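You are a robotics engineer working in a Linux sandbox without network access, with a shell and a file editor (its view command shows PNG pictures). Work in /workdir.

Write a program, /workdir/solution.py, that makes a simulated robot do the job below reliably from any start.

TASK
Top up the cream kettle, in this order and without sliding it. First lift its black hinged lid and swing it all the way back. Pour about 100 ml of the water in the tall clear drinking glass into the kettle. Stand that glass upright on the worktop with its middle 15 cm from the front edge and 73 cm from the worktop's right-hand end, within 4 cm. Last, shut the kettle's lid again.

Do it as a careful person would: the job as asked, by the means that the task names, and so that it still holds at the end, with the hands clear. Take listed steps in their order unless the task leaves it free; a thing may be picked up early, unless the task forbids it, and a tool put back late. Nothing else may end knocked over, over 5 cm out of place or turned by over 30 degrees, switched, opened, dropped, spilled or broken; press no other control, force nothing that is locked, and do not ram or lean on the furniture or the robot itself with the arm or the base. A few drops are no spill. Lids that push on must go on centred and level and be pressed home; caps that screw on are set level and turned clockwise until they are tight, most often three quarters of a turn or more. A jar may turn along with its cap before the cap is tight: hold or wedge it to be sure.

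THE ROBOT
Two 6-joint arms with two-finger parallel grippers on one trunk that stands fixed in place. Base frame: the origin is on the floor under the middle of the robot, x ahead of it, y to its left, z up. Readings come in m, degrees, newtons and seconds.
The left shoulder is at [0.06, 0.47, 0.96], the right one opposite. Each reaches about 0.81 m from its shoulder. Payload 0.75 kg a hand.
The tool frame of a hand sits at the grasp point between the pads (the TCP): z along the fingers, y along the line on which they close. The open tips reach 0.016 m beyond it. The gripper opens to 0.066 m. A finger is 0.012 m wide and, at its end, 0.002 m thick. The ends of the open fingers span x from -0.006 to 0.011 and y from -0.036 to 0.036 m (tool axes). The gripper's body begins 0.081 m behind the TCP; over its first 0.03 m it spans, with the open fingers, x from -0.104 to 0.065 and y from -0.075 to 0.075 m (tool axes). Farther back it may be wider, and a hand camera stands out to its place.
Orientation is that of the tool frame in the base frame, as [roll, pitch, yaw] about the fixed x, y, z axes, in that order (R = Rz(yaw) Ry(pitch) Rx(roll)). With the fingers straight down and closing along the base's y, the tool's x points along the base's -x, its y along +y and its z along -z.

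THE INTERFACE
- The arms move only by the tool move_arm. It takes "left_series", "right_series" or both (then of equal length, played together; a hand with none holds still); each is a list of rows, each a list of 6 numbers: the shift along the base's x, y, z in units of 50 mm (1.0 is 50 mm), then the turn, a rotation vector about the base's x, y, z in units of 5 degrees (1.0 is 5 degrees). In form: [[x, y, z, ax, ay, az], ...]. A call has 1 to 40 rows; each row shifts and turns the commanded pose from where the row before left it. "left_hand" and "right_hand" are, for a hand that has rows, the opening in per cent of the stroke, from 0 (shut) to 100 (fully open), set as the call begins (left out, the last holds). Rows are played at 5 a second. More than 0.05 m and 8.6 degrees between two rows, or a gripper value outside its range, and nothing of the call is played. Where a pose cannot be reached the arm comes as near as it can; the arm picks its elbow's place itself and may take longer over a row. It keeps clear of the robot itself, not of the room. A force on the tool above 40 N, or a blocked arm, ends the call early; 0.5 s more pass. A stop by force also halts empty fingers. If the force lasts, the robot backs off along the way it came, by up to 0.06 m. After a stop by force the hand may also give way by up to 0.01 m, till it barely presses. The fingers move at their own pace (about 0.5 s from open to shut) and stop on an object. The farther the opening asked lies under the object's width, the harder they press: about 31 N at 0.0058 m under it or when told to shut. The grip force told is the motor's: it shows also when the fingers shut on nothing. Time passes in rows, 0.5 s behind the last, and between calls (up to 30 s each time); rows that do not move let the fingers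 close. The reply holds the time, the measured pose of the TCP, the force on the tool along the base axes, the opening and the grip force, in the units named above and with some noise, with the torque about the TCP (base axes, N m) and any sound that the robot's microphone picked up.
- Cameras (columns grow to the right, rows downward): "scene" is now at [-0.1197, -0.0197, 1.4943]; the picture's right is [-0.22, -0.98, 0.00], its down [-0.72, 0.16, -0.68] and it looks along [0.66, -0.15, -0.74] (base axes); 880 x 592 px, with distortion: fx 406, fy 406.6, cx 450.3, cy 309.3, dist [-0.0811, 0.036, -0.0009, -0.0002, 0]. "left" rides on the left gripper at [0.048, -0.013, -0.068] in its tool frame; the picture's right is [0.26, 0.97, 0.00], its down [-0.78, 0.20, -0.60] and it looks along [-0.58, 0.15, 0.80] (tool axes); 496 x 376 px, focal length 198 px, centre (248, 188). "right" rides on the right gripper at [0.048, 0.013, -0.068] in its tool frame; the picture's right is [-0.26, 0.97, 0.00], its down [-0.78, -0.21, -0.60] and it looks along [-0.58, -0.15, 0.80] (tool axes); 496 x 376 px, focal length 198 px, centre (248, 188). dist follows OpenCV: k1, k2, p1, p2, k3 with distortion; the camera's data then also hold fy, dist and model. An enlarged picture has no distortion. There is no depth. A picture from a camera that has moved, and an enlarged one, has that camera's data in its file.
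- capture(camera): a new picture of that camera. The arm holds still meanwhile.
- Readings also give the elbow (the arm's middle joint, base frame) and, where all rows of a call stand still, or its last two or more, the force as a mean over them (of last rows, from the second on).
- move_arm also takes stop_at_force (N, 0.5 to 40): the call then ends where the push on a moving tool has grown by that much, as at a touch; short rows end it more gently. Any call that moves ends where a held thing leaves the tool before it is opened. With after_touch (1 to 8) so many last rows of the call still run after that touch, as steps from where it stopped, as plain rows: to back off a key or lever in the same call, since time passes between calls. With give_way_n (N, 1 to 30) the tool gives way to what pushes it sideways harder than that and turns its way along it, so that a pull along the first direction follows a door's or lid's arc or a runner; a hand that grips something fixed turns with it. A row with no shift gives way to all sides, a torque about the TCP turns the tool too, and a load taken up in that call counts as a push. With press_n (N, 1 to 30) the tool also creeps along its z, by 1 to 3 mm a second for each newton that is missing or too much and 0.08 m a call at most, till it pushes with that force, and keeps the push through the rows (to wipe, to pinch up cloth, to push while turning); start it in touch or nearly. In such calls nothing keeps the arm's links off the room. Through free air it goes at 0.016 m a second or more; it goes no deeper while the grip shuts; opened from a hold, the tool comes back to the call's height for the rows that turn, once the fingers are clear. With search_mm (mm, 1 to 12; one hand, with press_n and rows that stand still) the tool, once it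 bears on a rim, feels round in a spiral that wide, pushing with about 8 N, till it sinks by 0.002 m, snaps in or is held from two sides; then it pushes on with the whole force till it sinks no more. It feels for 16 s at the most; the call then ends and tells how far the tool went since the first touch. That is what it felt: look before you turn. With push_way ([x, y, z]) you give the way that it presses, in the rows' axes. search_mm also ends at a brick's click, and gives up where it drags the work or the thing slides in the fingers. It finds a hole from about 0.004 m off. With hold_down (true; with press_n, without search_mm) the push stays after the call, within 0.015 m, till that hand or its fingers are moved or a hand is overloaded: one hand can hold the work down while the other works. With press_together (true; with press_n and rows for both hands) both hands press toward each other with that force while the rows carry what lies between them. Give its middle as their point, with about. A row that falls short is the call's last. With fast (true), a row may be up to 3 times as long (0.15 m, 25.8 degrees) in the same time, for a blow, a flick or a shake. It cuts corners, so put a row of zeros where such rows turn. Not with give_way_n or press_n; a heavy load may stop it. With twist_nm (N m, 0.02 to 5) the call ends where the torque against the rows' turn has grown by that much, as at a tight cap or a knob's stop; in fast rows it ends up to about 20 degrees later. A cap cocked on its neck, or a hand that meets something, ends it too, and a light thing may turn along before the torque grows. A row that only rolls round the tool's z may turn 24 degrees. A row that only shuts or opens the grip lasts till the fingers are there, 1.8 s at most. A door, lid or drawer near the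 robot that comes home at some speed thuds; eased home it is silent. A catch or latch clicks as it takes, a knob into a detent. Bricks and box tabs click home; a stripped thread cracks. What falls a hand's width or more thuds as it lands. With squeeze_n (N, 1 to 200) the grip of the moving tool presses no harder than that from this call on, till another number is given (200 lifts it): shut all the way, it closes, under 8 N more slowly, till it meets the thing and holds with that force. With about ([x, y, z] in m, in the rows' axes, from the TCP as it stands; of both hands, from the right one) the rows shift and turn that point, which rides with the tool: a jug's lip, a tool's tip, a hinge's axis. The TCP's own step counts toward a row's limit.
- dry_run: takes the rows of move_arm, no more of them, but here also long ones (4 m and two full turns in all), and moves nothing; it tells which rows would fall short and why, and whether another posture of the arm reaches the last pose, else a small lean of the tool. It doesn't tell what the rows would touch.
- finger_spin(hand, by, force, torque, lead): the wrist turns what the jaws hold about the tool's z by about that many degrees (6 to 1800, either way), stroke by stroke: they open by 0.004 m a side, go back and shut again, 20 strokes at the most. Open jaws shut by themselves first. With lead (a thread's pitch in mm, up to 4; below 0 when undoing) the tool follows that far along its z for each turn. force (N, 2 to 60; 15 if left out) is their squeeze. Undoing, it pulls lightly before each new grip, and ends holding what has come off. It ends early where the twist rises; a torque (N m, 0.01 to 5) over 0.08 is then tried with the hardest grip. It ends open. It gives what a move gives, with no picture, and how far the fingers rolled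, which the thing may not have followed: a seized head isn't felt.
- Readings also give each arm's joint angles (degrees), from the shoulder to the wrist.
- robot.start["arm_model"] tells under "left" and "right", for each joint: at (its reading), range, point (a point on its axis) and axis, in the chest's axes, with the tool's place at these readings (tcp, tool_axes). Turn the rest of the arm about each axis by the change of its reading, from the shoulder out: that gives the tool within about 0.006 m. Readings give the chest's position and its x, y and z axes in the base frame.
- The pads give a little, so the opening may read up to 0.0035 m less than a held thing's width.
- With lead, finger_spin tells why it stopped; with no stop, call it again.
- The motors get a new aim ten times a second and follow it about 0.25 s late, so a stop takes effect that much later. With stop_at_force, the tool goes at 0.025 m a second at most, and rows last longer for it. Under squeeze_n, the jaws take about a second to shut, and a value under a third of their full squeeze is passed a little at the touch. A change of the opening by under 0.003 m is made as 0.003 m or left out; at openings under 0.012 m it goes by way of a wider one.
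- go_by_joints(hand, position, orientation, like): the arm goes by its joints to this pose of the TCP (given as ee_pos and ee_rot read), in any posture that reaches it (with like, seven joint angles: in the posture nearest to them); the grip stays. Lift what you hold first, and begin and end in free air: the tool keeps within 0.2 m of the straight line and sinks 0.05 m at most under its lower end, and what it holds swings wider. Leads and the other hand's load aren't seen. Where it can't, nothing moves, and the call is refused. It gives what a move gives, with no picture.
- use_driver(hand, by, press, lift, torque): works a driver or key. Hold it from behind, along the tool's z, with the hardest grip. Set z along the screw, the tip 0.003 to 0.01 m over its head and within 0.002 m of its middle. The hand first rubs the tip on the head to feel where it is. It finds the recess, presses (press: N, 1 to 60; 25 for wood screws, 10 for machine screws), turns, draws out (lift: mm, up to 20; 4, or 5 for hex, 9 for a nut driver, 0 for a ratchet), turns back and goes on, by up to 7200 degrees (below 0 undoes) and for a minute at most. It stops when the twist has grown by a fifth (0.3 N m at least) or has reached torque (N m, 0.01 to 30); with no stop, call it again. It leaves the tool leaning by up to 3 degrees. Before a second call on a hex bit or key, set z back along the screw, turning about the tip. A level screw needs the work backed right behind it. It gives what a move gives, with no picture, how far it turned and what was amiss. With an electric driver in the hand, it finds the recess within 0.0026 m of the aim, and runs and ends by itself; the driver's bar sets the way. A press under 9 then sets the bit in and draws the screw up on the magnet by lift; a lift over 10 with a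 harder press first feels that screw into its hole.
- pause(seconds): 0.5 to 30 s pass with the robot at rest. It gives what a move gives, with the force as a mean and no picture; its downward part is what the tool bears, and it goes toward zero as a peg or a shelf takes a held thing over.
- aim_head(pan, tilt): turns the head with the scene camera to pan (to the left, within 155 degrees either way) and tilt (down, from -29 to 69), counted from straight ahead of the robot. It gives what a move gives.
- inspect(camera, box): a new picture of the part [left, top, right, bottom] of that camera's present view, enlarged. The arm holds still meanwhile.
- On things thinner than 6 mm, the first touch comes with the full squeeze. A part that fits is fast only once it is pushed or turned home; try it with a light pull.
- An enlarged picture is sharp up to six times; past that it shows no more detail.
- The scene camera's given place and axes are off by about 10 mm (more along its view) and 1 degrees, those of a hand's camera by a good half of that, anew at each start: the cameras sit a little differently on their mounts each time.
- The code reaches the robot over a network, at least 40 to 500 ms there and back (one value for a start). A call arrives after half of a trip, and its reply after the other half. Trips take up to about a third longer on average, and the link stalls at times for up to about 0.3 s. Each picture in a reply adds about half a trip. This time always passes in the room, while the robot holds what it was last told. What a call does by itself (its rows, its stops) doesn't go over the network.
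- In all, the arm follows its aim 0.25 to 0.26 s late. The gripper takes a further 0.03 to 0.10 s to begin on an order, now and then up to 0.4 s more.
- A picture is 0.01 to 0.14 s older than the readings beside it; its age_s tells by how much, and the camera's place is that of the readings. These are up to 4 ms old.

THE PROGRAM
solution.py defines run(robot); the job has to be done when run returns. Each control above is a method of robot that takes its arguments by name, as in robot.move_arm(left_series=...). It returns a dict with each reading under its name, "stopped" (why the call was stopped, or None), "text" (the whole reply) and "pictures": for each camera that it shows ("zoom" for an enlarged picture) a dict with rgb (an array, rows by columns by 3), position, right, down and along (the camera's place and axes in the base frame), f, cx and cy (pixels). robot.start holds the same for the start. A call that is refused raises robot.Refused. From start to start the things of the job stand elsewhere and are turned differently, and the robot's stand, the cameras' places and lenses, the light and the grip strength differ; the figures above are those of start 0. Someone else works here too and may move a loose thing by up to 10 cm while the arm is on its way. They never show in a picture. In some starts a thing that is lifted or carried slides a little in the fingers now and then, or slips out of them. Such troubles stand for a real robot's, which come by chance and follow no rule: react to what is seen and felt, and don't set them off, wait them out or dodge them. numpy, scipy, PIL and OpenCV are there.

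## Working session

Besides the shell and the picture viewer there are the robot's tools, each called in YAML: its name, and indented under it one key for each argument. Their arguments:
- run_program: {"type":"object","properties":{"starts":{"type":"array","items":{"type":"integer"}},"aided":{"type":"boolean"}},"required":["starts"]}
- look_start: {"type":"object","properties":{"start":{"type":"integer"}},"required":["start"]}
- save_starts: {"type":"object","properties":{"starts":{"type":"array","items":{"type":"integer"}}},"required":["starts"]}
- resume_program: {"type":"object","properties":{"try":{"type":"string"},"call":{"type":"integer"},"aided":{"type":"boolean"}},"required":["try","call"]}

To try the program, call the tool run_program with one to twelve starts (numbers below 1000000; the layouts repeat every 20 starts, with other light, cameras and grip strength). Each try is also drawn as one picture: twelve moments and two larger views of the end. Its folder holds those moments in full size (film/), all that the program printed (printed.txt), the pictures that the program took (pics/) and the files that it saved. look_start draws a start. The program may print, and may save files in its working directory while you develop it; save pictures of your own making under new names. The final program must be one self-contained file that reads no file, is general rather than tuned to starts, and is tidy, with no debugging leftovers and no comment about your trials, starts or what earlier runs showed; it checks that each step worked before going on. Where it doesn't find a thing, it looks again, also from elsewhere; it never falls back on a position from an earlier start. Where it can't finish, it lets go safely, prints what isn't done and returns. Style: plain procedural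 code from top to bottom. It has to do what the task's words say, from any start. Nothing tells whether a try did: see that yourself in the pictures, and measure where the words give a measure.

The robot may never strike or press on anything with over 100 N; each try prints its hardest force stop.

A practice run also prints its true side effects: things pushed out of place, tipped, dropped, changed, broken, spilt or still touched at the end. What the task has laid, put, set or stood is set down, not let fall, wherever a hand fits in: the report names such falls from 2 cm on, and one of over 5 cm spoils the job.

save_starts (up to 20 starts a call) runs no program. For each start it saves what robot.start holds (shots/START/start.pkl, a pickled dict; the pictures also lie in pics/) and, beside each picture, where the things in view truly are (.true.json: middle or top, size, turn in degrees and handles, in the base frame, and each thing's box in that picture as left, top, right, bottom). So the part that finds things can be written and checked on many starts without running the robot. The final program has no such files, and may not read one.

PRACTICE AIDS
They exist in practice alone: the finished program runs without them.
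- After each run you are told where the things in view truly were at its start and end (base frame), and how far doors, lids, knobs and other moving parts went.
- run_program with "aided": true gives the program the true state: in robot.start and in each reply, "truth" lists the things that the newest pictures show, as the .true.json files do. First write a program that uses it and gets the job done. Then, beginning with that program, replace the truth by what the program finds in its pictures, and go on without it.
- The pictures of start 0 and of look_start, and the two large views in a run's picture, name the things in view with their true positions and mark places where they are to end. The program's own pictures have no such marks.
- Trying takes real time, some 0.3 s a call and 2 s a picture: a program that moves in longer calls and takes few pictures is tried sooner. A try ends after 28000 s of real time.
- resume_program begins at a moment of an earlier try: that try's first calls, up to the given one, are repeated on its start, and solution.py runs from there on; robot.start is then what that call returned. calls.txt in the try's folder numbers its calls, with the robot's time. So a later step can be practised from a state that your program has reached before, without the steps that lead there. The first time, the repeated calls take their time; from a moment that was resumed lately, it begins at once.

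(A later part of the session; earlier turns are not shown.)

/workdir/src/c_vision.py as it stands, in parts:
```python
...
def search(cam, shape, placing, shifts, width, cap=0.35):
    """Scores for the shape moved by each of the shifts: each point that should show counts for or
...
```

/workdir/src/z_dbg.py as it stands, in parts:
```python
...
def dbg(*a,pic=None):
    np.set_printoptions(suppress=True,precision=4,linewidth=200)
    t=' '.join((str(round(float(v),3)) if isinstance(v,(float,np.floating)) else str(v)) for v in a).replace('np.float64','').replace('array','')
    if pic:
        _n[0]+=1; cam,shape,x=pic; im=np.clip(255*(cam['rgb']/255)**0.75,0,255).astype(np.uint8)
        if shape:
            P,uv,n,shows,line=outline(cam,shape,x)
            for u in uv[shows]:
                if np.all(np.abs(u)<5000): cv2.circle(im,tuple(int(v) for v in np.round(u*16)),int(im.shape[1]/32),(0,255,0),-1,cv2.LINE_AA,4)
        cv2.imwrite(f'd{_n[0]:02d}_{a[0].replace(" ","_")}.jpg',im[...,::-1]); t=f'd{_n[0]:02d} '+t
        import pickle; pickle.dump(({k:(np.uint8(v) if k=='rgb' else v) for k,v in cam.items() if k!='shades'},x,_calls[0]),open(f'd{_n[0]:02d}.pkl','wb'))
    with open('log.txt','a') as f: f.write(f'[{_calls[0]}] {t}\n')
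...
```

run_program:
  starts: [40,42,43,46,49,51,52,53,55,57]

```text
start 40: the program ran to its end; ended at 159 s after 75 calls; force stops 0; side effects: none; picture: runs/016_start40/film.png
truly, at the start (base frame, m): kettle lid middle [0.438, -0.089, 1.109], turned to -0.0 degrees (shut 0.0, open 82.0); tall glass middle [0.45, -0.25, 0.985], turned -62.0 degrees; kettle middle [0.449, -0.063, 1.008], turned 68.0 degrees; deep worktop top [0.67, 0.12, 0.91], turned -90.0 degrees; dirty teaspoon middle [0.6, 0.34, 0.917], turned -78.0 degrees
truly, at the end (base frame, m): kettle lid middle [0.439, -0.08, 1.109], turned to -0.0 degrees (shut 0.0, open 82.0); tall glass middle [0.45, -0.25, 0.985], turned -62.0 degrees; kettle middle [0.455, -0.057, 1.008], turned 56.0 degrees; deep worktop top [0.67, 0.12, 0.91], turned -90.0 degrees
truly, parts that move: kettle lid turns from 0 (shut) to 82 (open) degrees: -0 at the start, -0 to 82 on the way, -0 at the end; tea drawer slides from 0 (shut) to 400 (open) mm: 0 at the start, 0 to 0 on the way, 0 at the end

start 42: the program ran to its end; ended at 201 s after 92 calls; force stops 0; side effects: none; picture: runs/016_start42/film.png
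truly, at the start (base frame, m): kettle lid middle [0.423, 0.02, 1.109], turned to -0.0 degrees (shut 0.0, open 82.0); tall glass middle [0.411, -0.327, 0.985], turned -132.0 degrees; kettle middle [0.449, 0.008, 1.008], turned -24.0 degrees; deep worktop top [0.62, 0.17, 0.91], turned -90.0 degrees; dirty teaspoon middle [0.55, 0.39, 0.917], turned -78.0 degrees; dirty cereal bowl middle [0.652, 0.532, 0.95], turned -90.0 degrees; dirty side plate middle [0.655, 0.535, 0.92], turned -50.0 degrees; dirty mug middle [0.665, 0.375, 0.957], turned -140.0 degrees; dish towel middle [0.645, -0.322, 0.914], its own corners [[0.511, -0.16, 0.913], [0.521, -0.494, 0.913], [0.779, -0.483, 0.913], [0.767, -0.149, 0.914]], 99% lying open; cutlery drawer middle [0.443, 0.584, 0.748], slid to 0.0 (shut 0.0, open 0.4)
truly, at the end (base frame, m): kettle lid middle [0.426, 0.017, 1.109], turned to -0.0 degrees (shut 0.0, open 82.0); tall glass middle [0.411, -0.327, 0.985], turned -132.0 degrees; kettle middle [0.45, 0.003, 1.008], turned -27.0 degrees; deep worktop top [0.62, 0.17, 0.91], turned -90.0 degrees; dirty teaspoon middle [0.55, 0.39, 0.917], turned -78.0 degrees; dirty mug middle [0.665, 0.375, 0.957], turned -140.0 degrees; dirty cereal bowl middle [0.652, 0.532, 0.95], turned -90.0 degrees
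truly, parts that move: kettle lid turns from 0 (shut) to 82 (open) degrees: -0 at the start, -0 to 82 on the way, -0 at the end; cutlery drawer slides from 0 (shut) to 400 (open) mm: 0 at the start, 0 to 0 on the way, 0 at the end; kettle switch turns from 0 (shut) to 14 (open) degrees: -0 at the start, -0 to -0 on the way, 0 at the end; tea drawer slides from 0 (shut) to 400 (open) mm: 0 at the start, 0 to 0 on the way, 0 at the end

start 43: the program ran to its end; ended at 217 s after 93 calls; force stops 0; side effects: none; picture: runs/016_start43/film.png
truly, at the start (base frame, m): kettle lid middle [0.498, -0.052, 1.109], turned to -0.0 degrees (shut 0.0, open 82.0); tall glass middle [0.461, -0.372, 0.985], turned -24.0 degrees; kettle middle [0.471, -0.059, 1.008], turned -165.0 degrees; deep worktop top [0.72, 0.12, 0.91], turned -90.0 degrees
truly, at the end (base frame, m): kettle lid middle [0.485, -0.048, 1.109], turned to -0.0 degrees (shut 0.0, open 82.0); tall glass middle [0.461, -0.372, 0.985], turned -24.0 degrees; kettle middle [0.459, -0.057, 1.008], turned -160.0 degrees; deep worktop top [0.72, 0.12, 0.91], turned -90.0 degrees
truly, parts that move: kettle lid turns from 0 (shut) to 82 (open) degrees: -0 at the start, -0 to 82 on the way, -0 at the end; kettle switch turns from 0 (shut) to 14 (open) degrees: -0 at the start, -0 to -0 on the way, 0 at the end; tea drawer slides from 0 (shut) to 400 (open) mm: 0 at the start, 0 to 0 on the way, 0 at the end

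start 46: the program ran to its end; ended at 74 s after 41 calls; force stops 0; side effects: none; picture: runs/016_start46/film.png
truly, at the start (base frame, m): kettle lid middle [0.473, -0.065, 1.109], turned to -0.0 degrees (shut 0.0, open 82.0); tall glass middle [0.509, -0.27, 0.985], turned 173.0 degrees; kettle middle [0.499, -0.056, 1.008], turned 21.0 degrees; deep worktop top [0.72, 0.12, 0.91], turned -90.0 degrees
truly, at the end (base frame, m): kettle lid middle [0.522, -0.05, 1.166], turned to 82.0 degrees (shut 0.0, open 82.0); tall glass middle [0.509, -0.27, 0.985], turned 173.0 degrees; kettle middle [0.502, -0.057, 1.008], turned 19.0 degrees; deep worktop top [0.72, 0.12, 0.91], turned -90.0 degrees
truly, parts that move: kettle lid turns from 0 (shut) to 82 (open) degrees: -0 at the start, -0 to 82 on the way, 82 at the end; tea drawer slides from 0 (shut) to 400 (open) mm: 0 at the start, 0 to 0 on the way, 0 at the end; kettle switch turns from 0 (shut) to 14 (open) degrees: 0 at the start, 0 to 0 on the way, 0 at the end

start 49: the program ran to its end; ended at 222 s after 98 calls; force stops 0; side effects: none; picture: runs/016_start49/film.png
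truly, at the start (base frame, m): kettle lid middle [0.352, -0.121, 1.109], turned to -0.0 degrees (shut 0.0, open 82.0); tall glass middle [0.337, -0.304, 0.985], turned 91.0 degrees; kettle middle [0.379, -0.113, 1.008], turned 19.0 degrees; deep worktop top [0.62, 0.12, 0.91], turned -90.0 degrees; dirty teaspoon middle [0.55, 0.34, 0.917], turned -78.0 degrees; dirty cereal bowl middle [0.652, 0.482, 0.95], turned -90.0 degrees; dirty side plate middle [0.655, 0.485, 0.92], turned -50.0 degrees; dish towel middle [0.645, -0.372, 0.914], its own corners [[0.511, -0.21, 0.913], [0.521, -0.544, 0.913], [0.779, -0.533, 0.913], [0.767, -0.199, 0.914]], 99% lying open; cutlery drawer middle [0.443, 0.534, 0.748], slid to 0.0 (shut 0.0, open 0.4); dirty mug middle [0.665, 0.325, 0.957], turned -140.0 degrees
truly, at the end (base frame, m): kettle lid middle [0.352, -0.114, 1.109], turned to -0.0 degrees (shut 0.0, open 82.0); tall glass middle [0.337, -0.304, 0.985], turned 91.0 degrees; kettle middle [0.38, -0.108, 1.008], turned 13.0 degrees; deep worktop top [0.62, 0.12, 0.91], turned -90.0 degrees; dirty cereal bowl middle [0.652, 0.482, 0.95], turned -90.0 degrees; dirty teaspoon middle [0.55, 0.34, 0.917], turned -78.0 degrees; dirty side plate middle [0.655, 0.485, 0.92], turned -50.0 degrees; dirty mug middle [0.665, 0.325, 0.957], turned -140.0 degrees
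truly, parts that move: kettle lid turns from 0 (shut) to 82 (open) degrees: -0 at the start, -0 to 82 on the way, -0 at the end; cutlery drawer slides from 0 (shut) to 400 (open) mm: 0 at the start, 0 to 0 on the way, 0 at the end; tea drawer slides from 0 (shut) to 400 (open) mm: 0 at the start, 0 to 0 on the way, 0 at the end

start 51: the program ran to its end; ended at 189 s after 87 calls; force stops 0; side effects: none; picture: runs/016_start51/film.png
truly, at the start (base frame, m): kettle lid middle [0.429, 0.046, 1.109], turned to -0.0 degrees (shut 0.0, open 82.0); tall glass middle [0.396, -0.256, 0.985], turned 114.0 degrees; kettle middle [0.421, 0.019, 1.008], turned -104.0 degrees; deep worktop top [0.62, 0.17, 0.91], turned -90.0 degrees; dirty teaspoon middle [0.55, 0.39, 0.917], turned -78.0 degrees; dirty cereal bowl middle [0.652, 0.532, 0.95], turned -90.0 degrees; dirty side plate middle [0.655, 0.535, 0.92], turned -50.0 degrees; dirty mug middle [0.665, 0.375, 0.957], turned -140.0 degrees; dish towel middle [0.645, -0.322, 0.914], its own corners [[0.511, -0.16, 0.913], [0.521, -0.494, 0.913], [0.779, -0.483, 0.913], [0.767, -0.149, 0.914]], 99% lying open; cutlery drawer middle [0.443, 0.584, 0.748], slid to 0.0 (shut 0.0, open 0.4)
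truly, at the end (base frame, m): kettle lid middle [0.428, 0.045, 1.109], turned to -0.0 degrees (shut 0.0, open 82.0); tall glass middle [0.396, -0.256, 0.985], turned 114.0 degrees; kettle middle [0.421, 0.018, 1.008], turned -103.0 degrees; deep worktop top [0.62, 0.17, 0.91], turned -90.0 degrees
truly, parts that move: kettle lid turns from 0 (shut) to 82 (open) degrees: -0 at the start, -0 to 82 on the way, -0 at the end; cutlery drawer slides from 0 (shut) to 400 (open) mm: 0 at the start, 0 to 0 on the way, 0 at the end; kettle switch turns from 0 (shut) to 14 (open) degrees: -0 at the start, -0 to -0 on the way, 0 at the end; tea drawer slides from 0 (shut) to 400 (open) mm: 0 at the start, 0 to 0 on the way, 0 at the end

start 52: the program ran to its end; ended at 238 s after 91 calls; force stops 0; side effects: none; picture: runs/016_start52/film.png
truly, at the start (base frame, m): kettle lid middle [0.486, -0.086, 1.109], turned to -0.0 degrees (shut 0.0, open 82.0); tall glass middle [0.527, -0.349, 0.985], turned 56.0 degrees; kettle middle [0.492, -0.058, 1.008], turned 79.0 degrees; deep worktop top [0.72, 0.12, 0.91], turned -90.0 degrees
truly, at the end (base frame, m): kettle lid middle [0.485, -0.074, 1.109], turned to -0.0 degrees (shut 0.0, open 82.0); tall glass middle [0.527, -0.349, 0.985], turned 56.0 degrees; kettle middle [0.486, -0.046, 1.008], turned 88.0 degrees; deep worktop top [0.72, 0.12, 0.91], turned -90.0 degrees
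truly, parts that move: kettle lid turns from 0 (shut) to 82 (open) degrees: -0 at the start, -0 to 82 on the way, -0 at the end; tea drawer slides from 0 (shut) to 400 (open) mm: 0 at the start, 0 to 0 on the way, 0 at the end

start 53: the program ran to its end; ended at 161 s after 76 calls; force stops 0; side effects: none; picture: runs/016_start53/film.png
truly, at the start (base frame, m): kettle lid middle [0.451, 0.044, 1.109], turned to -0.0 degrees (shut 0.0, open 82.0); tall glass middle [0.413, -0.167, 0.985], turned 175.0 degrees; kettle middle [0.425, 0.033, 1.008], turned -156.0 degrees; deep worktop top [0.62, 0.17, 0.91], turned -90.0 degrees; dirty teaspoon middle [0.55, 0.39, 0.917], turned -78.0 degrees; dirty cereal bowl middle [0.652, 0.532, 0.95], turned -90.0 degrees; kettle switch middle [0.364, 0.112, 0.932], turned to -0.0 degrees (shut 0.0, open 14.0); dirty side plate middle [0.655, 0.535, 0.92], turned -50.0 degrees; dirty mug middle [0.665, 0.375, 0.957], turned -140.0 degrees; cutlery drawer middle [0.443, 0.584, 0.748], slid to 0.0 (shut 0.0, open 0.4); dish towel middle [0.645, -0.322, 0.914], its own corners [[0.511, -0.16, 0.913], [0.521, -0.494, 0.913], [0.779, -0.483, 0.913], [0.767, -0.149, 0.914]], 99% lying open
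truly, at the end (base frame, m): kettle lid middle [0.457, 0.048, 1.109], turned to -0.0 degrees (shut 0.0, open 82.0); tall glass middle [0.413, -0.167, 0.985], turned 175.0 degrees; kettle middle [0.431, 0.038, 1.008], turned -158.0 degrees; deep worktop top [0.62, 0.17, 0.91], turned -90.0 degrees
truly, parts that move: kettle lid turns from 0 (shut) to 82 (open) degrees: -0 at the start, -0 to 82 on the way, -0 at the end; kettle switch turns from 0 (shut) to 14 (open) degrees: -0 at the start, -0 to -0 on the way, 0 at the end; cutlery drawer slides from 0 (shut) to 400 (open) mm: 0 at the start, 0 to 0 on the way, 0 at the end; tea drawer slides from 0 (shut) to 400 (open) mm: 0 at the start, 0 to 0 on the way, 0 at the end

start 55: the program ran to its end; ended at 177 s after 75 calls; force stops 0; side effects: none; picture: runs/016_start55/film.png
truly, at the start (base frame, m): kettle lid middle [0.529, -0.014, 1.109], turned to -0.0 degrees (shut 0.0, open 82.0); tall glass middle [0.431, -0.24, 0.985], turned -126.0 degrees; kettle middle [0.522, 0.013, 1.008], turned 104.0 degrees; deep worktop top [0.72, 0.17, 0.91], turned -90.0 degrees; dirty teaspoon middle [0.65, 0.39, 0.917], turned -78.0 degrees
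truly, at the end (base frame, m): kettle lid middle [0.529, -0.012, 1.109], turned to -0.0 degrees (shut 0.0, open 82.0); tall glass middle [0.431, -0.24, 0.985], turned -126.0 degrees; kettle middle [0.522, 0.015, 1.008], turned 106.0 degrees; deep worktop top [0.72, 0.17, 0.91], turned -90.0 degrees
truly, parts that move: kettle lid turns from 0 (shut) to 82 (open) degrees: -0 at the start, -0 to 82 on the way, -0 at the end; kettle switch turns from 0 (shut) to 14 (open) degrees: -0 at the start, -0 to -0 on the way, 0 at the end; tea drawer slides from 0 (shut) to 400 (open) mm: 0 at the start, 0 to 0 on the way, 0 at the end

start 57: the program ran to its end; ended at 171 s after 74 calls; force stops 0; side effects: none; picture: runs/016_start57/film.png
truly, at the start (base frame, m): kettle lid middle [0.551, -0.072, 1.109], turned to -0.0 degrees (shut 0.0, open 82.0); tall glass middle [0.479, -0.24, 0.985], turned -89.0 degrees; kettle middle [0.532, -0.052, 1.008], turned 135.0 degrees; deep worktop top [0.72, 0.12, 0.91], turned -90.0 degrees
truly, at the end (base frame, m): kettle lid middle [0.548, -0.075, 1.109], turned to -0.0 degrees (shut 0.0, open 82.0); tall glass middle [0.479, -0.24, 0.985], turned -89.0 degrees; kettle middle [0.529, -0.054, 1.008], turned 133.0 degrees; deep worktop top [0.72, 0.12, 0.91], turned -90.0 degrees
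truly, parts that move: kettle lid turns from 0 (shut) to 82 (open) degrees: -0 at the start, -0 to 81.7 on the way, -0 at the end; kettle switch turns from 0 (shut) to 14 (open) degrees: -0 at the start, -0 to -0 on the way, 0 at the end; tea drawer slides from 0 (shut) to 400 (open) mm: 0 at the start, 0 to 0 on the way, 0 at the end
```

```bash
cd /workdir; for d in runs/016_start*; do echo == $d; grep -E "RESULT|swung|TROUBLE|WRIST|STOPPED|REFUSED|mount" $d/log.txt | cut -c1-210 | sed 's/\[\]//; s/np.float64//g'; done
```

```text
== runs/016_start40
[6] mount left [(([0.004 , 0.0041, 0.0123]), 1.0)]
[6] mount right [(([-0.0043, -0.0055,  0.0061]), 0.99)]
[20] d05 swung left [0.0235, 0.0235, 0.0233] None 2.9 
[25] RESULT 0 open lid 82.0 moved 6.34 -1.058
[35] RESULT 0 shut lid 0 moved 5.875 -4.86
[45] d12 swung left [0.0226, 0.0224, 0.0207] None 2.8 
[50] RESULT 1 open lid 0 moved 2.683 -3.096
[52] RESULT 1 shut lid 0 moved 0.03 0.012
[61] STOPPED move_arm stopped in row 20 (left hand): the held thing left the tool; the commanded pose is now the measured one
[62] d17 swung left [0.0236, 0.0236, 0.0] stopped in row 20 (left hand): the held thing left the tool; the commanded pose is now the measured one 9.7 ['heard: click']
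[67] RESULT 2 open lid 0 moved 4.796 -3.218
[69] RESULT 2 shut lid 0 moved 0.014 0.047
[70] WRIST left direct [-108.  -76.  132.] [-0.  1. -0. -0.  0. -0.]
[71] WRIST left direct [-65.  50. -14.] [ 0.  1.  0. -0.  0.  1.]
[72] WRIST left direct [-106.   80.  153.] [-0.  0.  0.  1. -0. -0.]
[73] WRIST right direct [  -2.  -81. -142.] [ 0.  1. -0. -0.  0.  0.]
[74] WRIST right direct [-106.   36.   92.] [ 0.  1.  0.  0. -1. -0.]
[75] WRIST right direct [-60.  42. 155.] [ 0.  1.  0.  0.  0. -0.]
== runs/016_start42
[6] mount left [(([0.0002, 0.007 , 0.0023]), 1.0)]
[6] mount right [(([-0.0022, -0.0022, -0.0005]), 0.99)]
[20] d05 swung right [0.0212, 0.0212, 0.0212] None 2.3 
[25] RESULT 2 open lid 82.0 moved 0.696 -0.776
[35] RESULT 2 shut lid 0 moved 0.55 -0.235
[44] d12 swung right [0.0209, 0.0212, 0.0212] None 2.8 
[49] RESULT 0 open lid 82.0 moved 1.868 -1.773
[59] RESULT 0 shut lid 0 moved 0.644 -0.126
[69] d19 swung right [0.0209, 0.0209, 0.0209] None 2.1 
[74] RESULT 1 open lid 82.0 moved 1.019 0.125
[86] RESULT 1 shut lid 0 moved 0.737 -0.197
[87] WRIST left direct [-85. 100.  20.] [-0.  0.  0.  1.  0. -0.]
[88] WRIST left direct [ 47. -88. -90.] [ 0. -0. -0.  0.  0. -0.]
[89] WRIST left direct [10. 45. 68.] [ 0.  0.  0.  0. -0. -0.]
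[90] WRIST right direct [146. -56.  85.] [ 0. -0.  1. -1. -0.  0.]
[91] WRIST right direct [  8. -40.  65.] [-0.  0.  0. -0.  0.  1.]
[92] WRIST right direct [ 59. -81. -81.] [0. 0. 0. 0. 0. 0.]
== runs/016_start43
[6] mount left [(([ 0.0015, -0.0011, -0.0058]), 1.0)]
[6] mount right [(([0.0094, 0.0018, 0.0007]), 0.92)]
[20] d05 swung right [0.0234, 0.0234, 0.0218] None 3.5 
[25] RESULT 1 open lid 81 moved 6.834 3.457
[36] RESULT 1 shut lid 0 moved 1.769 -0.144
[47] d12 swung left [0.0211, 0.0208, 0.0208] None 2.9 
[52] RESULT 0 open lid 82.0 moved 4.038 -2.626
[62] RESULT 0 shut lid 0 moved 2.418 -0.83
[72] d19 swung right [0.023, 0.023, 0.023] None 1.7 
[77] RESULT 2 open lid 82.0 moved 9.811 5.559
[87] RESULT 2 shut lid 0 moved 1.273 -0.118
[88] WRIST left direct [-14.  26. -51.] [-0.  1.  0.  1. -0. -1.]
[89] WRIST left direct [-137.  -40.  107.] [ 0.  1.  0. -0.  0.  0.]
[90] WRIST left direct [   6.   38. -148.] [ 0.  1.  0. -0. -0.  1.]
[91] WRIST right direct [-43. -88.   2.] [ 0.  1. -0. -0.  0.  0.]
[92] WRIST right direct [ 0. 83. 66.] [-0. -0.  0. -0. -0. -0.]
[93] WRIST right direct [-136.  -46.   18.] [ 0.  1. -0.  0.  0. -0.]
== runs/016_start46
[6] mount left [(([ 0.0037, -0.0047, -0.0118]), 1.0)]
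[6] mount right [(([-0.0057, -0.0051,  0.0142]), 0.99)]
[20] STOPPED move_arm stopped in row 31 (left hand): the held thing left the tool; the commanded pose is now the measured one
[21] d05 swung left [0.0237, 0.0237, 0.0127] stopped in row 31 (left hand): the held thing left the tool; the commanded pose is now the measured one 0.1 
[26] RESULT 2 open lid 82.0 moved 0.629 -2.599
[27] d07 TROUBLE 2 neither hand can reach the lid's knob
[30] d09 TROUBLE 0 neither hand can reach the lid's knob
[33] d11 TROUBLE 1 neither hand can reach the lid's knob
[36] WRIST left direct [-148.  -38. -155.] [ 0.  1.  0.  0. -0.  0.]
[37] WRIST left direct [ 45. -99.  -5.] [-0. -0.  0. -0.  0.  0.]
[38] WRIST left direct [101. -48. -16.] [ 0. -0.  0. -0. -1.  0.]
[39] WRIST right direct [37. 42. 58.] [ 0.  1. -0. -1.  1.  0.]
[40] WRIST right direct [114.  52.  15.] [ 0.  1.  0. -1. -0.  0.]
[41] WRIST right direct [108. -90. -83.] [0. 1. 0. 1. 0. 0.]
== runs/016_start49
[6] mount left [(([ 0.0024, -0.0042, -0.0059]), 1.0)]
[6] mount right [(([-0.0059, -0.0081,  0.0152]), 1.0)]
[20] d05 swung left [0.0223, 0.0222, 0.021] None 2.3 
[25] RESULT 2 open lid 81 moved 1.114 -0.241
[36] RESULT 2 shut lid 0 moved 0.047 -0.474
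[46] d12 swung left [0.0213, 0.0211, 0.0208] None 2.9 
[51] RESULT 0 open lid 81 moved 6.762 -3.903
[65] RESULT 0 shut lid 0 moved 0.102 -0.243
[74] d19 swung left [0.0211, 0.0211, 0.021] None 2.5 
[79] RESULT 1 open lid 81 moved 1.076 -0.407
[92] RESULT 1 shut lid 0 moved 0.278 -0.21
[93] WRIST left direct [ 75. -39. -90.] [-0.  1.  0. -0. -0.  0.]
[94] WRIST left direct [-30.  90. -57.] [ 0.  1.  0.  0. -0. -0.]
[95] WRIST left direct [-16.  39.   7.] [ 0.  1.  0. -1.  1.  0.]
[96] WRIST right direct [  93.  -34. -100.] [ 0.  1.  0. -1. -0.  1.]
[97] WRIST right direct [-132.  -51.   62.] [ 0.  1.  0. -0.  0. -0.]
[98] WRIST right direct [ 141.  -51. -112.] [ 0.  1.  1.  0. -0.  0.]
== runs/016_start51
[6] mount left [(([-0.0009, -0.0011,  0.0047]), 0.99)]
[6] mount right [(([-0.0019, -0.003 , -0.0017]), 0.97)]
[21] d05 swung left [0.0209, 0.0209, 0.0209] None 2.9 
[26] RESULT 0 open lid 82.0 moved 1.732 1.546
[37] RESULT 0 shut lid 0 moved 0.406 -0.402
[45] STOPPED move_arm stopped in row 4 (right hand): the held thing left the tool; the commanded pose is now the measured one
[46] d12 TROUBLE 1 the right arm was stopped: stopped in row 4 (right hand): the held thing left the tool; the commanded pose is now the measured one
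[65] STOPPED move_arm stopped in row 24 (right hand): the held thing left the tool; the commanded pose is now the measured one
[66] d17 swung right [0.0218, 0.0209, 0.0188] stopped in row 24 (right hand): the held thing left the tool; the commanded pose is now the measured one 3.5 ['heard: click']
[71] RESULT 2 open lid 82.0 moved 0.201 0.659
[81] RESULT 2 shut lid 0 moved 0.249 -0.416
[82] WRIST left direct [-120.  -38.   -0.] [ 0.  1.  0.  0. -0.  0.]
[83] WRIST left direct [-50. -88.  47.] [ 0.  1.  0. -1.  0. -0.]
[84] WRIST left direct [ 69. -74.  78.] [-0.  1.  0. -0. -0.  0.]
[85] WRIST right direct [  8. -51.  78.] [-0.  1. -0. -0.  1. -0.]
[86] WRIST right direct [ -7. -60. -76.] [ 0.  1.  0. -0.  0.  0.]
[87] WRIST right direct [-109.   76.  -13.] [ 0.  1.  0.  1.  0. -0.]
== runs/016_start52
[6] mount left [(([-0.0012,  0.0008,  0.0023]), 1.0)]
[6] mount right [(([ 0.004 ,  0.0034, -0.0114]), 0.97)]
[20] d05 swung left [0.0238, 0.0232, 0.0227] None 1.9 
[25] RESULT 2 open lid 82 moved 6.191 4.788
[35] RESULT 2 shut lid 0 moved 2.068 0.118
[45] d12 swung left [0.0235, 0.0232, 0.023] None 1.4 
[50] RESULT 1 open lid 82.0 moved 4.217 2.541
[60] RESULT 1 shut lid 0 moved 2.084 0.039
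[70] d19 swung left [0.0235, 0.0235, 0.0235] None 2.8 
[75] RESULT 0 open lid 82.0 moved 5.33 1.03
[85] RESULT 0 shut lid 0 moved 2.067 0.623
[86] WRIST left direct [  70.  -69. -135.] [-0.  1.  0.  0.  0.  0.]
[87] WRIST left direct [-110.   92.   91.] [-0. -0. -0.  1. -0. -0.]
[88] WRIST left direct [116. -31. 148.] [-0. -0.  0. -0.  0.  0.]
[89] WRIST right direct [-54.  69. -39.] [ 0.  1. -0.  1.  1.  0.]
[90] WRIST right direct [ 1. 71. 16.] [ 0.  1.  0. -1. -0. -0.]
[91] WRIST right direct [ -6. -83.  97.] [-0.  1.  0.  0.  1.  0.]
== runs/016_start53
[6] mount left [(([ 0.0041, -0.0018, -0.0014]), 1.0)]
[6] mount right [(([-0.0034,  0.0043,  0.0018]), 1.0)]
[20] STOPPED move_arm stopped in row 8 (left hand): the held thing left the tool; the commanded pose is now the measured one
[21] d05 swung left [0.0211, 0.0192, 0.0] stopped in row 8 (left hand): the held thing left the tool; the commanded pose is now the measured one 24.8 ['heard: click']
[26] RESULT 0 open lid 0 moved 5.021 -3.298
[28] RESULT 0 shut lid 0 moved 0.022 0.002
[38] d10 swung left [0.0211, 0.0211, 0.0208] None 3.0 
[43] RESULT 1 open lid 81 moved 1.042 0.351
[53] RESULT 1 shut lid 0 moved 0.809 -0.088
[62] STOPPED move_arm stopped in row 8 (left hand): the held thing left the tool; the commanded pose is now the measured one
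[63] d17 swung left [0.0213, 0.0203, 0.0084] stopped in row 8 (left hand): the held thing left the tool; the commanded pose is now the measured one 0.1 ['heard: click']
[68] RESULT 2 open lid 0 moved 2.394 1.47
[70] RESULT 2 shut lid 0 moved 0.017 -0.004
[71] WRIST left direct [  26.  -59. -158.] [-0.  1.  0.  0.  0.  0.]
[72] WRIST left direct [-87. -38.  26.] [ 0.  1.  0. -0. -0. -0.]
[73] WRIST left direct [149.  99. -45.] [ 0. -0. -0. -0. -0.  0.]
[74] WRIST right direct [140. -79. 116.] [ 0. -0.  1. -0. -0. -0.]
[75] WRIST right direct [ 29. -75.  -9.] [-0. -0.  0.  0. -0.  0.]
[76] WRIST right direct [107. -43.  -1.] [ 0. -0.  0.  0. -0. -0.]
== runs/016_start55
[6] mount left [(([ 0.0047, -0.0017, -0.0024]), 1.0)]
[6] mount right [(([ 0.0021,  0.0038, -0.0023]), 1.0)]
[19] STOPPED move_arm stopped in row 9 (left hand): the held thing left the tool; the commanded pose is now the measured one
[20] d05 swung left [0.0236, 0.0236, 0.0043] stopped in row 9 (left hand): the held thing left the tool; the commanded pose is now the measured one 0.1 
[25] RESULT 0 open lid 82.0 moved 2.642 1.159
[35] RESULT 0 shut lid 0 moved 0.256 0.754
[44] STOPPED move_arm stopped in row 18 (left hand): the held thing left the tool; the commanded pose is now the measured one
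[45] d12 swung left [0.0236, 0.0236, 0.0] stopped in row 18 (left hand): the held thing left the tool; the commanded pose is now the measured one 7.6 ['heard: click']
[50] RESULT 2 open lid 0 moved 0.346 0.006
[52] RESULT 2 shut lid 0 moved 0.011 -0.029
[61] STOPPED move_arm stopped in row 20 (left hand): the held thing left the tool; the commanded pose is now the measured one
[62] d17 swung left [0.0238, 0.0236, 0.0] stopped in row 20 (left hand): the held thing left the tool; the commanded pose is now the measured one 24.6 ['heard: click']
[67] RESULT 1 open lid 0 moved 0.669 0.268
[69] RESULT 1 shut lid 0 moved 0.01 0.009
[70] WRIST left direct [  59.   86. -117.] [ 0.  1. -0. -1. -0.  0.]
[71] WRIST left direct [-102.  -29.  124.] [ 0. -0.  0.  0.  1. -0.]
[72] WRIST left direct [ -80.  -50. -100.] [-0. -0.  0. -1.  0.  1.]
[73] WRIST right direct [-79. -97. 113.] [ 0.  1.  1. -0.  0. -0.]
[74] WRIST right direct [ -27.  -28. -117.] [ 0.  1.  0. -0.  0.  0.]
[75] WRIST right direct [-28. -74. -44.] [ 0.  1.  0. -0.  1. -0.]
== runs/016_start57
[6] mount left [(([-0.0045,  0.001 ,  0.0042]), 0.99)]
[6] mount right [(([0.0029, 0.0016, 0.0029]), 1.0)]
[19] STOPPED move_arm stopped in row 14 (right hand): the held thing left the tool; the commanded pose is now the measured one
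[20] d05 swung right [0.0211, 0.021, 0.0] stopped in row 14 (right hand): the held thing left the tool; the commanded pose is now the measured one 4.4 
[25] RESULT 0 open lid 81 moved 4.551 0.493
[35] RESULT 0 shut lid 0 moved 1.747 -0.027
[43] STOPPED move_arm stopped in row 18 (right hand): the held thing left the tool; the commanded pose is now the measured one
[44] d12 swung right [0.0216, 0.0216, 0.0] stopped in row 18 (right hand): the held thing left the tool; the commanded pose is now the measured one 8.2 ['heard: click']
[49] RESULT 1 open lid 0 moved 1.502 -1.014
[51] RESULT 1 shut lid 0 moved 0.018 -0.016
[60] STOPPED move_arm stopped in row 14 (right hand): the held thing left the tool; the commanded pose is now the measured one
[61] d17 swung right [0.0218, 0.0218, 0.0] stopped in row 14 (right hand): the held thing left the tool; the commanded pose is now the measured one 5.7 ['heard: click']
[66] RESULT 2 open lid 0 moved 1.291 -0.995
[68] RESULT 2 shut lid 0 moved 0.049 0.018
[69] WRIST left direct [-103.  -26.  -45.] [-0.  0.  0.  1. -0. -1.]
[70] WRIST left direct [51. 79. 60.] [ 0.  0.  0. -1. -0. -0.]
[71] WRIST left direct [-103.  -94.  -49.] [ 0.  1.  1. -0.  0.  0.]
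[72] WRIST right direct [ 128.  -37. -122.] [-0.  1.  0.  0.  0. -0.]
[73] WRIST right direct [102. -51. 109.] [ 0.  1.  0.  0.  0. -1.]
[74] WRIST right direct [  74.  -34. -136.] [ 0.  1.  0.  0. -0.  0.]
```

```bash
cd /workdir && python3 - <<'E'
import re,glob,numpy as np
np.set_printoptions(suppress=True,precision=1,linewidth=200)
for d in sorted(glob.glob('runs/016_start*')):
    print('==',d[-7:]); L=open(d+'/log.txt').read().splitlines(); M={int(l[1:l.index(']')]):l for l in open(d+'/moves.txt')}
    looks=[];k0=None;n=0
    for l in L:
        m=re.search(r'knob look (\w+) ([\d.]+) \[(.*?)\] \[(.*?)\]',l)
        if m: looks.append(f"{m[1][0]} {float(m[2]):.2f} {np.array(m[3].split(),float)*1000} {np.array(m[4].split(),float)}")
        if 'swung' in l:
            c=int(l[1:l.index(']')]); looks.append('err '+' '.join(re.search(r'err (\[.*?\])',M[k])[1] for k in (c-2,c-1) if k in M))
        m=re.search(r'd\d+ kettle \[(.*?)\]',l)
        if m:
            k=np.array(m[1].split(),float)
            if k0 is not None and looks and n<2:
                c,s=np.cos(np.radians(k0[3])),np.sin(np.radians(k0[3])); dd=(k-k0)[:2]*1000
                print('  ',' | '.join(looks),'moved xy',dd,'kframe',np.array([c*dd[0]+s*dd[1],-s*dd[0]+c*dd[1]]),'yaw %.0f %+.1f'%(k0[3],k[3]-k0[3]),'lid %.0f'%k[6]); n+= k[6]<20 and len(looks)==2
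                n*=2
            looks=[];k0=k
E
```

```text
== start40
   l 0.88 [-13.9  -8.4   6.5] [ 1.8 -2.1 -1.7] | l 0.85 [-14.8  -7.9   6.2] [ 1.7 -2.3 -1.8] | err [  0.5  -4.3 -10.1] [  1.4  -4.6 -10.1] moved xy [4.  4.9] kframe [ 6.  -1.9] yaw 68 -1.1 lid 83
   l 0.70 [-15.8  -9.1  -4.8] [ 1.6 -1.7 -2.1] | l 0.77 [-16.4  -8.7  -0.6] [ 3.7 -1.7 -2.1] moved xy [-5.7 -1.1] kframe [-3.2  4.8] yaw 67 -4.9 lid 0
== start42
   r 0.87 [ 4.8 -1.2  9. ] [ 1.2  1.9 -1.7] | r 0.86 [ 4.2 -1.6  8.9] [ 1.4  1.7 -1.9] | err [-0.2  0.7 -0.8] [-4.2  2.9  0.6] moved xy [ 0.4 -0.5] kframe [ 0.6 -0.3] yaw -24 -0.8 lid 83
   r 0.76 [ 6.8 -4.2  7.4] [ 0.1  1.4 -0.9] | r 0.72 [ 6.3 -4.2  7.8] [-0.1  1.3 -0.9] moved xy [ 0.5 -0.3] kframe [ 0.6 -0.1] yaw -25 -0.2 lid 0
== start43
   r 0.79 [-8.3  4.9 -1.9] [-1.2  2.1  2.3] | r 0.76 [-7.9  4.  -2.1] [-1.1  2.2  2.5] | err [ 2.3  0.7 -7.4] [-0.8  1.9  3.2] moved xy [-6.2  2.7] kframe [ 5.3 -4.2] yaw -165 +3.5 lid 81
   l 0.79 [-15.9  -4.9   6.4] [-2.1  1.2 -3.4] | l 0.77 [-15.1  -5.7   6.5] [-1.8  1.5 -3. ] moved xy [ 1.7 -0.5] kframe [-1.5  1. ] yaw -161 -0.1 lid 0
== start46
   l 0.91 [-14.8  -7.2  -7.3] [ 3.1 -3.4 -0. ] | l 0.84 [-11.9  -5.4  -6.6] [ 3.1 -3.3 -3.2] | err [-1.1 -0.2 -2.3] moved xy [-0.6  0. ] kframe [-0.6  0.2] yaw 21 -2.6 lid 83
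== start49
   l 0.90 [-11.5   0.1  -5.3] [ 1.6  0.7 -0.9] | l 0.85 [-11.4   0.7  -5.4] [ 1.6  0.7 -0.8] | err [-3.5 -0.7 -0.8] [-1.1 -1.9  4.6] moved xy [-0.6  0.9] kframe [-0.3  1. ] yaw 19 -0.2 lid 81
   l 0.73 [-0.8 -3.4 -1.8] [ 1.7 -0.2  0.6] | l 0.68 [-1.  -3.4 -1.4] [ 1.6 -0.5  0.3] moved xy [0. 0.] kframe [0. 0.] yaw 19 -0.5 lid 0
== start51
   l 0.83 [-8.8 -3.3  5.1] [ 1.1 -1.5  1.2] | l 0.82 [-9.  -3.7  4.7] [ 1.1 -1.7  1. ] | err [-1.8 -2.   2.2] [0.2 2.5 4.9] moved xy [-1.7 -0.2] kframe [ 0.6 -1.6] yaw -105 +1.5 lid 83
   r 0.68 [-11.    5.3   6.7] [ 1.7 -0.6  1.1] | r 0.80 [-11.1   4.9   7. ] [ 1.4 -0.4  1.3] moved xy [0.4 0. ] kframe [-0.1  0.4] yaw -103 -0.4 lid 0
== start52
   l 0.90 [-2.3  4.4  0.6] [-0.1  1.6 -0.2] | l 0.91 [-2.7  4.7  0.8] [-0.2  1.5 -0.3] | err [ -2.3  -3.5 -14.1] [3.4 0.6 4. ] moved xy [0.3 6.2] kframe [6.2 0.8] yaw 80 +4.8 lid 82
   l 0.81 [ 3.6 10.2  1.1] [1.1 1.6 1. ] | l 0.85 [ 3.2 10.3  0.2] [0.8 1.5 0.9] moved xy [ 2.1 -0.4] kframe [-0.2 -2.1] yaw 84 +0.1 lid 0
== start53
   l 0.76 [ 3.5  3.4 13.2] [-3.7 -3.7  1.8] | l 0.51 [ 8.2  3.8 16.5] [-1.6 -2.1  1.2] | err [ 4.6 -0.4 -8. ] moved xy [4.8 1.3] kframe [-4.9  0.8] yaw -156 -3.3 lid 0
   l 0.80 [ 3.2  2.7 13.3] [-4.  -3.7  1.8] | l 0.77 [ 3.8  4.3 13.1] [-3.9 -3.6  1.9] | err [ 3.2 -0.6 -6. ] [-0.3 -3.4 -1.8] moved xy [-0.8  0.8] kframe [ 0.5 -1. ] yaw -159 +0.4 lid 81
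   l 0.64 [-9.4 -3.6  7.6] [-1.6 -1.8 -2.3] | l 0.61 [-8.5 -2.4  8.6] [-1.7 -2.1 -1.7] moved xy [ 0.8 -0.3] kframe [-0.6  0.6] yaw -159 -0.1 lid 0
== start55
   l 0.82 [-10.   -6.1   1.4] [-4.4  0.8 -1.2] | l 0.82 [-10.4  -5.7   1.5] [-4.4  0.9 -1.2] | err [ 0.4 -0.8 -2.3] moved xy [0.4 2.6] kframe [ 2.4 -1.1] yaw 105 +1.2 lid 83
   l 0.79 [-10.5  -5.6  -2.8] [-1.5  1.8 -2.5] | l 0.86 [-9.9 -5.  -3.3] [-1.5  1.7 -2.8] moved xy [-0.2 -0.1] kframe [-0.   0.2] yaw 106 +0.8 lid 0
== start57
   r 0.86 [-6.1  0.9  4. ] [ 1.7  0.4 -0.5] | r 0.84 [-5.6  0.2  3.8] [ 1.7  0.4 -0.2] | err [-0.5  2.3 -9.4] moved xy [-4.5 -0.5] kframe [2.8 3.5] yaw 135 +0.5 lid 81
   r 0.72 [-0.4 -1.9 -0.6] [0.7 2.5 0.1] | r 0.78 [-1.1 -1.9 -0.7] [0.7 2.7 0.3] moved xy [1.7 0. ] kframe [-1.2 -1.2] yaw 136 -0.0 lid 0
```

```bash
cd /workdir && for s in 40 52 43 57; do echo == $s; sed -n 1,40p runs/016_start$s/moves.txt | awk '{c=substr($1,2)+0; if (c<=20 || (c>=36 && c<=45)) print}' | cut -c1-170; done; cat dev/x_fric.py | head -40; cat dev/a_fric.py
```

```text
== 40
[12] left d 661 err [-3.3 -1.9 -3.7] q [72. 22. 66.] dq [ 66.5  61.5 -45.1  -0.7  -0.5  -0.2] qerr [ 0.41  0.02  0.8  -1.17 -0.14  1.23] F 22 spare 65
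[14] left d 20 err [0.2 0.8 0.8] q [71. 26. 63.] dq [-0.3  3.4 -3.2 -0.7 -1.5 -2. ] qerr [-0.04 -0.15  0.16 -0.14 -0.02  0.46] F 22 spare 59
[16] left d 52 err [0.3 0.7 0.9] q [68. 33. 58.] dq [-2.8  7.2 -5.2 -1.1 -3.5  1.1] qerr [-0.12 -0.22  0.13  0.39 -0.22 -0.42] F 22 spare 49
[18] left d 93 err [  0.5  -4.3 -10.1] q [60. 19. 80.] dq [ -9.1 -14.4  23.1 -51.2 -14.  120.3] qerr [ 0.41  0.96 -0.61  3.71  0.03 -3.6 ] F 21 spare 107
[19] left d 26 err [  1.4  -4.6 -10.1] q [58. 18. 85.] dq [ -2.1  -2.1   5.4 -16.4   4.7  31.9] qerr [ 0.34  1.04 -0.62  2.63 -0.32 -2.56] F 24 spare 122
[37] left d 479 err [-2.4 -2.2 -3.7] q [54. 16. 70.] dq [ 49.1  54.7 -40.7  -0.2  -0.2  -0. ] qerr [ 0.47 -0.01  0.72 -0.77  0.86  0.44] F 21 spare 76
[39] left d 30 err [-0.5  0.1  0.4] q [56. 19. 68.] dq [ 1.7  3.3 -1.7 -4.3 -0.1  1.1] qerr [-0.04 -0.02 -0.13  0.4  -0.32 -0.04] F 22 spare 74
[41] left d 56 err [-1.2  0.4  1.1] q [56. 26. 67.] dq [ 0.   7.5 -2.1  6.   7.2 -4.6] qerr [ 0.09 -0.28  0.39  0.13  0.33 -0.57] F 19 spare 68
[43] left d 15 err [-4.8 -5.4 -6.1] q [55. 25. 70.] dq [ -2.   -1.7   4.2  34.8   4.2 -25.3] qerr [ 0.61  0.63 -0.31 -1.53 -0.22  1.6 ] F 23 spare 80
[44] left d 107 err [ 2.8  4.2 12.5] q [50. 26. 88.] dq [ -5.3   2.7  17.6 125.2 -45.  -54.5] qerr [ 0.24 -2.11  0.02  2.51  3.61 -1.42] F 12 spare 131
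== 52
[12] left d 615 err [-2.2 -1.6 -4.1] q [63. 25. 60.] dq [ 58.1  63.7 -51.4  -0.1  -0.8  -0.6] qerr [ 0.22 -0.27  1.48 -1.75 -1.09  1.83] F 23 spare 50
[14] left d 23 err [-1.2  0.   2.5] q [62. 27. 57.] dq [-1.5  3.  -3.   3.9 -0.3 -2.4] qerr [ 0.04 -0.26  0.09  0.11 -0.2  -0.24] F 25 spare 47
[16] left d 55 err [ 0.8 -0.3  0.6] q [60. 36. 49.] dq [-2.   8.8 -7.5  0.7 -2.2 -0.6] qerr [-0.02  0.35 -0.88  0.83  0.59 -0.71] F 28 spare 33
[18] left d 14 err [ -2.3  -3.5 -14.1] q [59. 33. 56.] dq [-1.2 -3.7  7.1 -8.3 -7.9 18.7] qerr [ 0.34  0.61  0.9  -0.61 -0.07  0.51] F 26 spare 44
[19] left d 105 err [3.4 0.6 4. ] q [55. 27. 80.] dq [ -4.5  -6.7  26.  -89.2  24.1 160.1] qerr [ 0.7  -0.2  -2.09  6.52 -1.84 -5.73] F 5 spare 113
[37] left d 610 err [-4.3 -2.9 -2.2] q [63. 24. 60.] dq [ 57.7  63.1 -50.5   0.4  -0.2  -0.5] qerr [ 0.51 -0.07  0.61 -0.89 -0.25  1.22] F 7 spare 53
[39] left d 25 err [ 0.9  1.7 -0.8] q [62. 27. 58.] dq [-1.6  2.8 -2.   2.4 -0.9 -1.2] qerr [-0.12 -0.2   0.45 -0.28 -0.07  0.06] F 23 spare 50
[41] left d 52 err [-0.1  0.2  0.9] q [60. 36. 50.] dq [-1.8  8.8 -8.1  1.1 -2.1 -0.9] qerr [ 0.08  0.03 -0.22 -0.14  0.35  0.46] F 26 spare 35
[43] left d 15 err [  0.3  -3.8 -12.1] q [59. 33. 58.] dq [ -0.8  -3.7   7.5 -13.   -7.7  22.7] qerr [ 0.17  1.03  0.02 -0.41  0.03  0.17] F 30 spare 49
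[44] left d 104 err [ 1.1 -0.9  0.1] q [57. 28. 80.] dq [ -2.8  -4.6  24.6 -81.5  32.3 150.4] qerr [ 0.94  0.09 -1.64  5.19 -0.92 -4.19] F 9 spare 112
== 43
[12] right d 285 err [-2.9 -0.3 -3.9] q [26. 13. 74.] dq [ 20.8  52.5 -37.5   0.2  -0.2   0.7] qerr [ 0.22 -0.72  1.71  0.36 -0.84 -0.46] F 21 spare 85
[14] right d 30 err [ 0.1 -0.5  1.5] q [28. 17. 71.] dq [ 2.   4.  -3.  -0.7  1.2  0.9] qerr [-0.14 -0.   -0.12  0.37  0.22 -0.43] F 22 spare 81
[16] right d 55 err [-0.8 -0.1  1.1] q [31. 23. 70.] dq [ 3.2  6.1 -1.6  1.7 -4.8 -2.6] qerr [ 0.02 -0.14  0.03 -0.    0.09  0.14] F 20 spare 77
[18] right d 16 err [ 2.3  0.7 -7.4] q [31. 20. 76.] dq [  0.5  -3.9   7.3  10.8  -6.  -19.2] qerr [-0.01  0.67 -0.08 -0.45 -0.06  0.71] F 24 spare 95
[19] right d 104 err [-0.8  1.9  3.2] q [ 33.  16. 101.] dq [   1.6   -3.4   26.1   62.3   33.7 -123.7] qerr [-0.24 -0.15 -1.14 -1.97 -0.66  1.5 ] F 3 spare 182
[38] left d 514 err [-3.4 -0.8 -0.6] q [54. 17. 68.] dq [ 48.6  56.3 -43.3   1.4   0.1  -1.4] qerr [ 0.25 -0.49  1.04 -0.45  0.83  0.78] F 21 spare 70
[40] left d 26 err [ 0.2  0.7 -0.1] q [54. 20. 66.] dq [-0.   3.6 -1.9 -1.6  1.1  3.1] qerr [ 0.04 -0.07  0.17 -0.73 -0.02  0.51] F 20 spare 68
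[42] left d 54 err [-1.2 -1.3  1. ] q [53. 29. 60.] dq [-1.   8.3 -5.8 -0.4  2.8  0.7] qerr [ 0.23  0.15 -0.53  0.02 -0.62 -0.07] F 21 spare 55
[43] left d 2 err [ 0.1 -0.2 -1. ] q [53. 29. 60.] dq [-0.2 -0.1  0.5 -0.   0.6  0.1] qerr [ 0.02  0.09 -0.05  0.01 -0.1   0.24] F 20 spare 55
[45] left d 95 err [ 0.9 -2.5  1.1] q [60. 27. 79.] dq [   8.1   -0.8   17.8 -121.   -20.1   55.5] qerr [-0.96 -0.86  0.15 -3.41  3.79  2.73] F 3 spare 102
== 57
[12] right d 435 err [-4.  -0.6 -1.5] q [46.  7. 82.] dq [ 40.5  46.8 -29.8  -0.7  -0.3   0.2] qerr [ 0.36 -0.73  1.44 -1.71 -0.51  1.88] F 16 spare 106
[14] right d 24 err [-0.5  0.   0.6] q [45. 11. 80.] dq [-0.6  3.4 -1.5 -1.5 -1.8  3.5] qerr [ 0.06 -0.09  0.07 -0.19  0.01 -0.08] F 16 spare 106
[16] right d 55 err [0.  1.  1.3] q [43. 18. 77.] dq [-2.   7.5 -3.3 -3.5 -4.5  4. ] qerr [ 0.23  0.11 -0.15 -1.53  0.17  1.83] F 14 spare 96
[18] right d 94 err [-0.5  2.3 -9.4] q [55. 21. 83.] dq [ 11.7   3.1   6.2 -76.7  21.6   5.6] qerr [-0.07 -0.25  0.88  0.8  -1.79 -0.38] F 4 spare 113
[36] right d 547 err [-5.5 -1.1 -1.9] q [48.  8. 80.] dq [ 45.4  46.4 -26.9  35.1  -6.9  -4.6] qerr [ 0.79 -0.67  1.27 -2.15  0.82  2.6 ] F 16 spare 102
[38] right d 26 err [-0.7  0.1  0.5] q [47. 12. 79.] dq [-1.5  3.3 -1.4  0.3 -3.2  1.4] qerr [ 0.14  0.01 -0.2   0.12  0.45  0.03] F 16 spare 102
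[40] right d 54 err [0.3 0.1 1.3] q [45. 19. 76.] dq [-2.2  7.1 -2.6 -4.4 -4.9  4.6] qerr [-0.04 -0.05 -0.02 -0.22 -0.21 -0.08] F 17 spare 94
[42] right d 16 err [ 1.9 -2.7 -4.1] q [47. 19. 77.] dq [  2.7  -0.    0.7 -15.9   3.1   4.4] qerr [-0.31  0.09  0.32  0.26 -0.   -0.56] F 6 spare 95

def run(robot):
    import pickle
    bot = {"robot": robot, "now": robot.start, "heard": []}
    room = dict(edge=.3, end=-.58, kettle=np.array([.45, -.03, .91]), yaw=0, lid=0, glass=None)
    rng = np.random.default_rng(1); log = []
    for hand in HANDS:
        s = INWARD[hand]
        p0 = np.array([.33, -s * .07, 1.26]); R0 = tool_axes(s * 10, 22)
        q0 = arm_joints(hand, p0, R0)[0][0 if hand == 'left' else 1]
        for qq in (folded(q0), q0):
            p, R = arm_pose(hand, qq)
            call(bot, "go_by_joints", hand=hand, position=p.tolist(), like=np.insert(qq, 2, 0).tolist(), orientation=Rotation.from_matrix(R).as_euler("xyz", degrees=True).tolist())
            log.append((hand, qq, joints(bot, hand), pose(bot, hand), bot['now'][hand + '_ft_force'], bot['now'][hand + '_ft_torque'], 0))
        q = q0.copy(); sg = np.ones(6)
        for k in range(45):
            if k % 5 == 0: sg = np.where(np.abs(q - q0) > 2, -np.sign(q - q0), rng.choice([-1, 1], 6))
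            n = 1 if k < 30 else 4
            q = q + sg * (0.7 if k < 30 else 1.2)
            p1, R1 = arm_pose(hand, q)
            row = np.r_[(p1 - p) / .05, turn_between(R, R1) / 5] / n; p, R = p1, R1
            call(bot, 'move_arm', **{hand + '_series': [row.tolist()] * n})
            log.append((hand, q, joints(bot, hand), pose(bot, hand), bot['now'][hand + '_ft_force'], bot['now'][hand + '_ft_torque'], n))
        qq = folded(q0); p, R = arm_pose(hand, qq)
        call(bot, "go_by_joints", hand=hand, position=p.tolist(), like=np.insert(qq, 2, 0).tolist(), orientation=Rotation.from_matrix(R).as_euler("xyz", degrees=True).tolist())
        log.append((hand, qq, joints(bot, hand), pose(bot, hand), bot['now'][hand + '_ft_force'], bot['now'][hand + '_ft_torque'], 0))
    pickle.dump(log, open('fric.pkl', 'wb'))
from lib import *
for s in (0,1,2):
    L=pickle.load(open(f'../runs/012_start{s}/fric.pkl','rb'))
    for c,h in enumerate(HANDS):
        l=[x for x in L if x[0]==h]; qc=np.array([x[1] for x in l]); qm=np.array([x[2] for x in l]); e=qc-qm
        print(s,h,qc[1].round(),'fk err',np.abs(np.array([arm_pose(h,x[2])[0]-x[3][0] for x in l])).max(0))
        d=np.r_[np.zeros((1,6)),np.sign(np.diff(qc,axis=0))]
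        if s==0 and c==0:
            for k in range(len(l)): print(k,''.join('+' if v>0 else '-' for v in d[k]),e[k].round(2),l[k][4])
        idx=np.array([k for k in range(2,47) if (k-2)%5>=3])
        for j in range(6):
            up=e[idx,j][d[idx,j]>0]; dn=e[idx,j][d[idx,j]<0]
            print('   j',j,'b %.2f mid %.2f sd %.2f %.2f'%((up.mean()-dn.mean())/2,(up.mean()+dn.mean())/2,up.std(),dn.std()),'| folded',e[0,j].round(2),e[-1,j].round(2))
```

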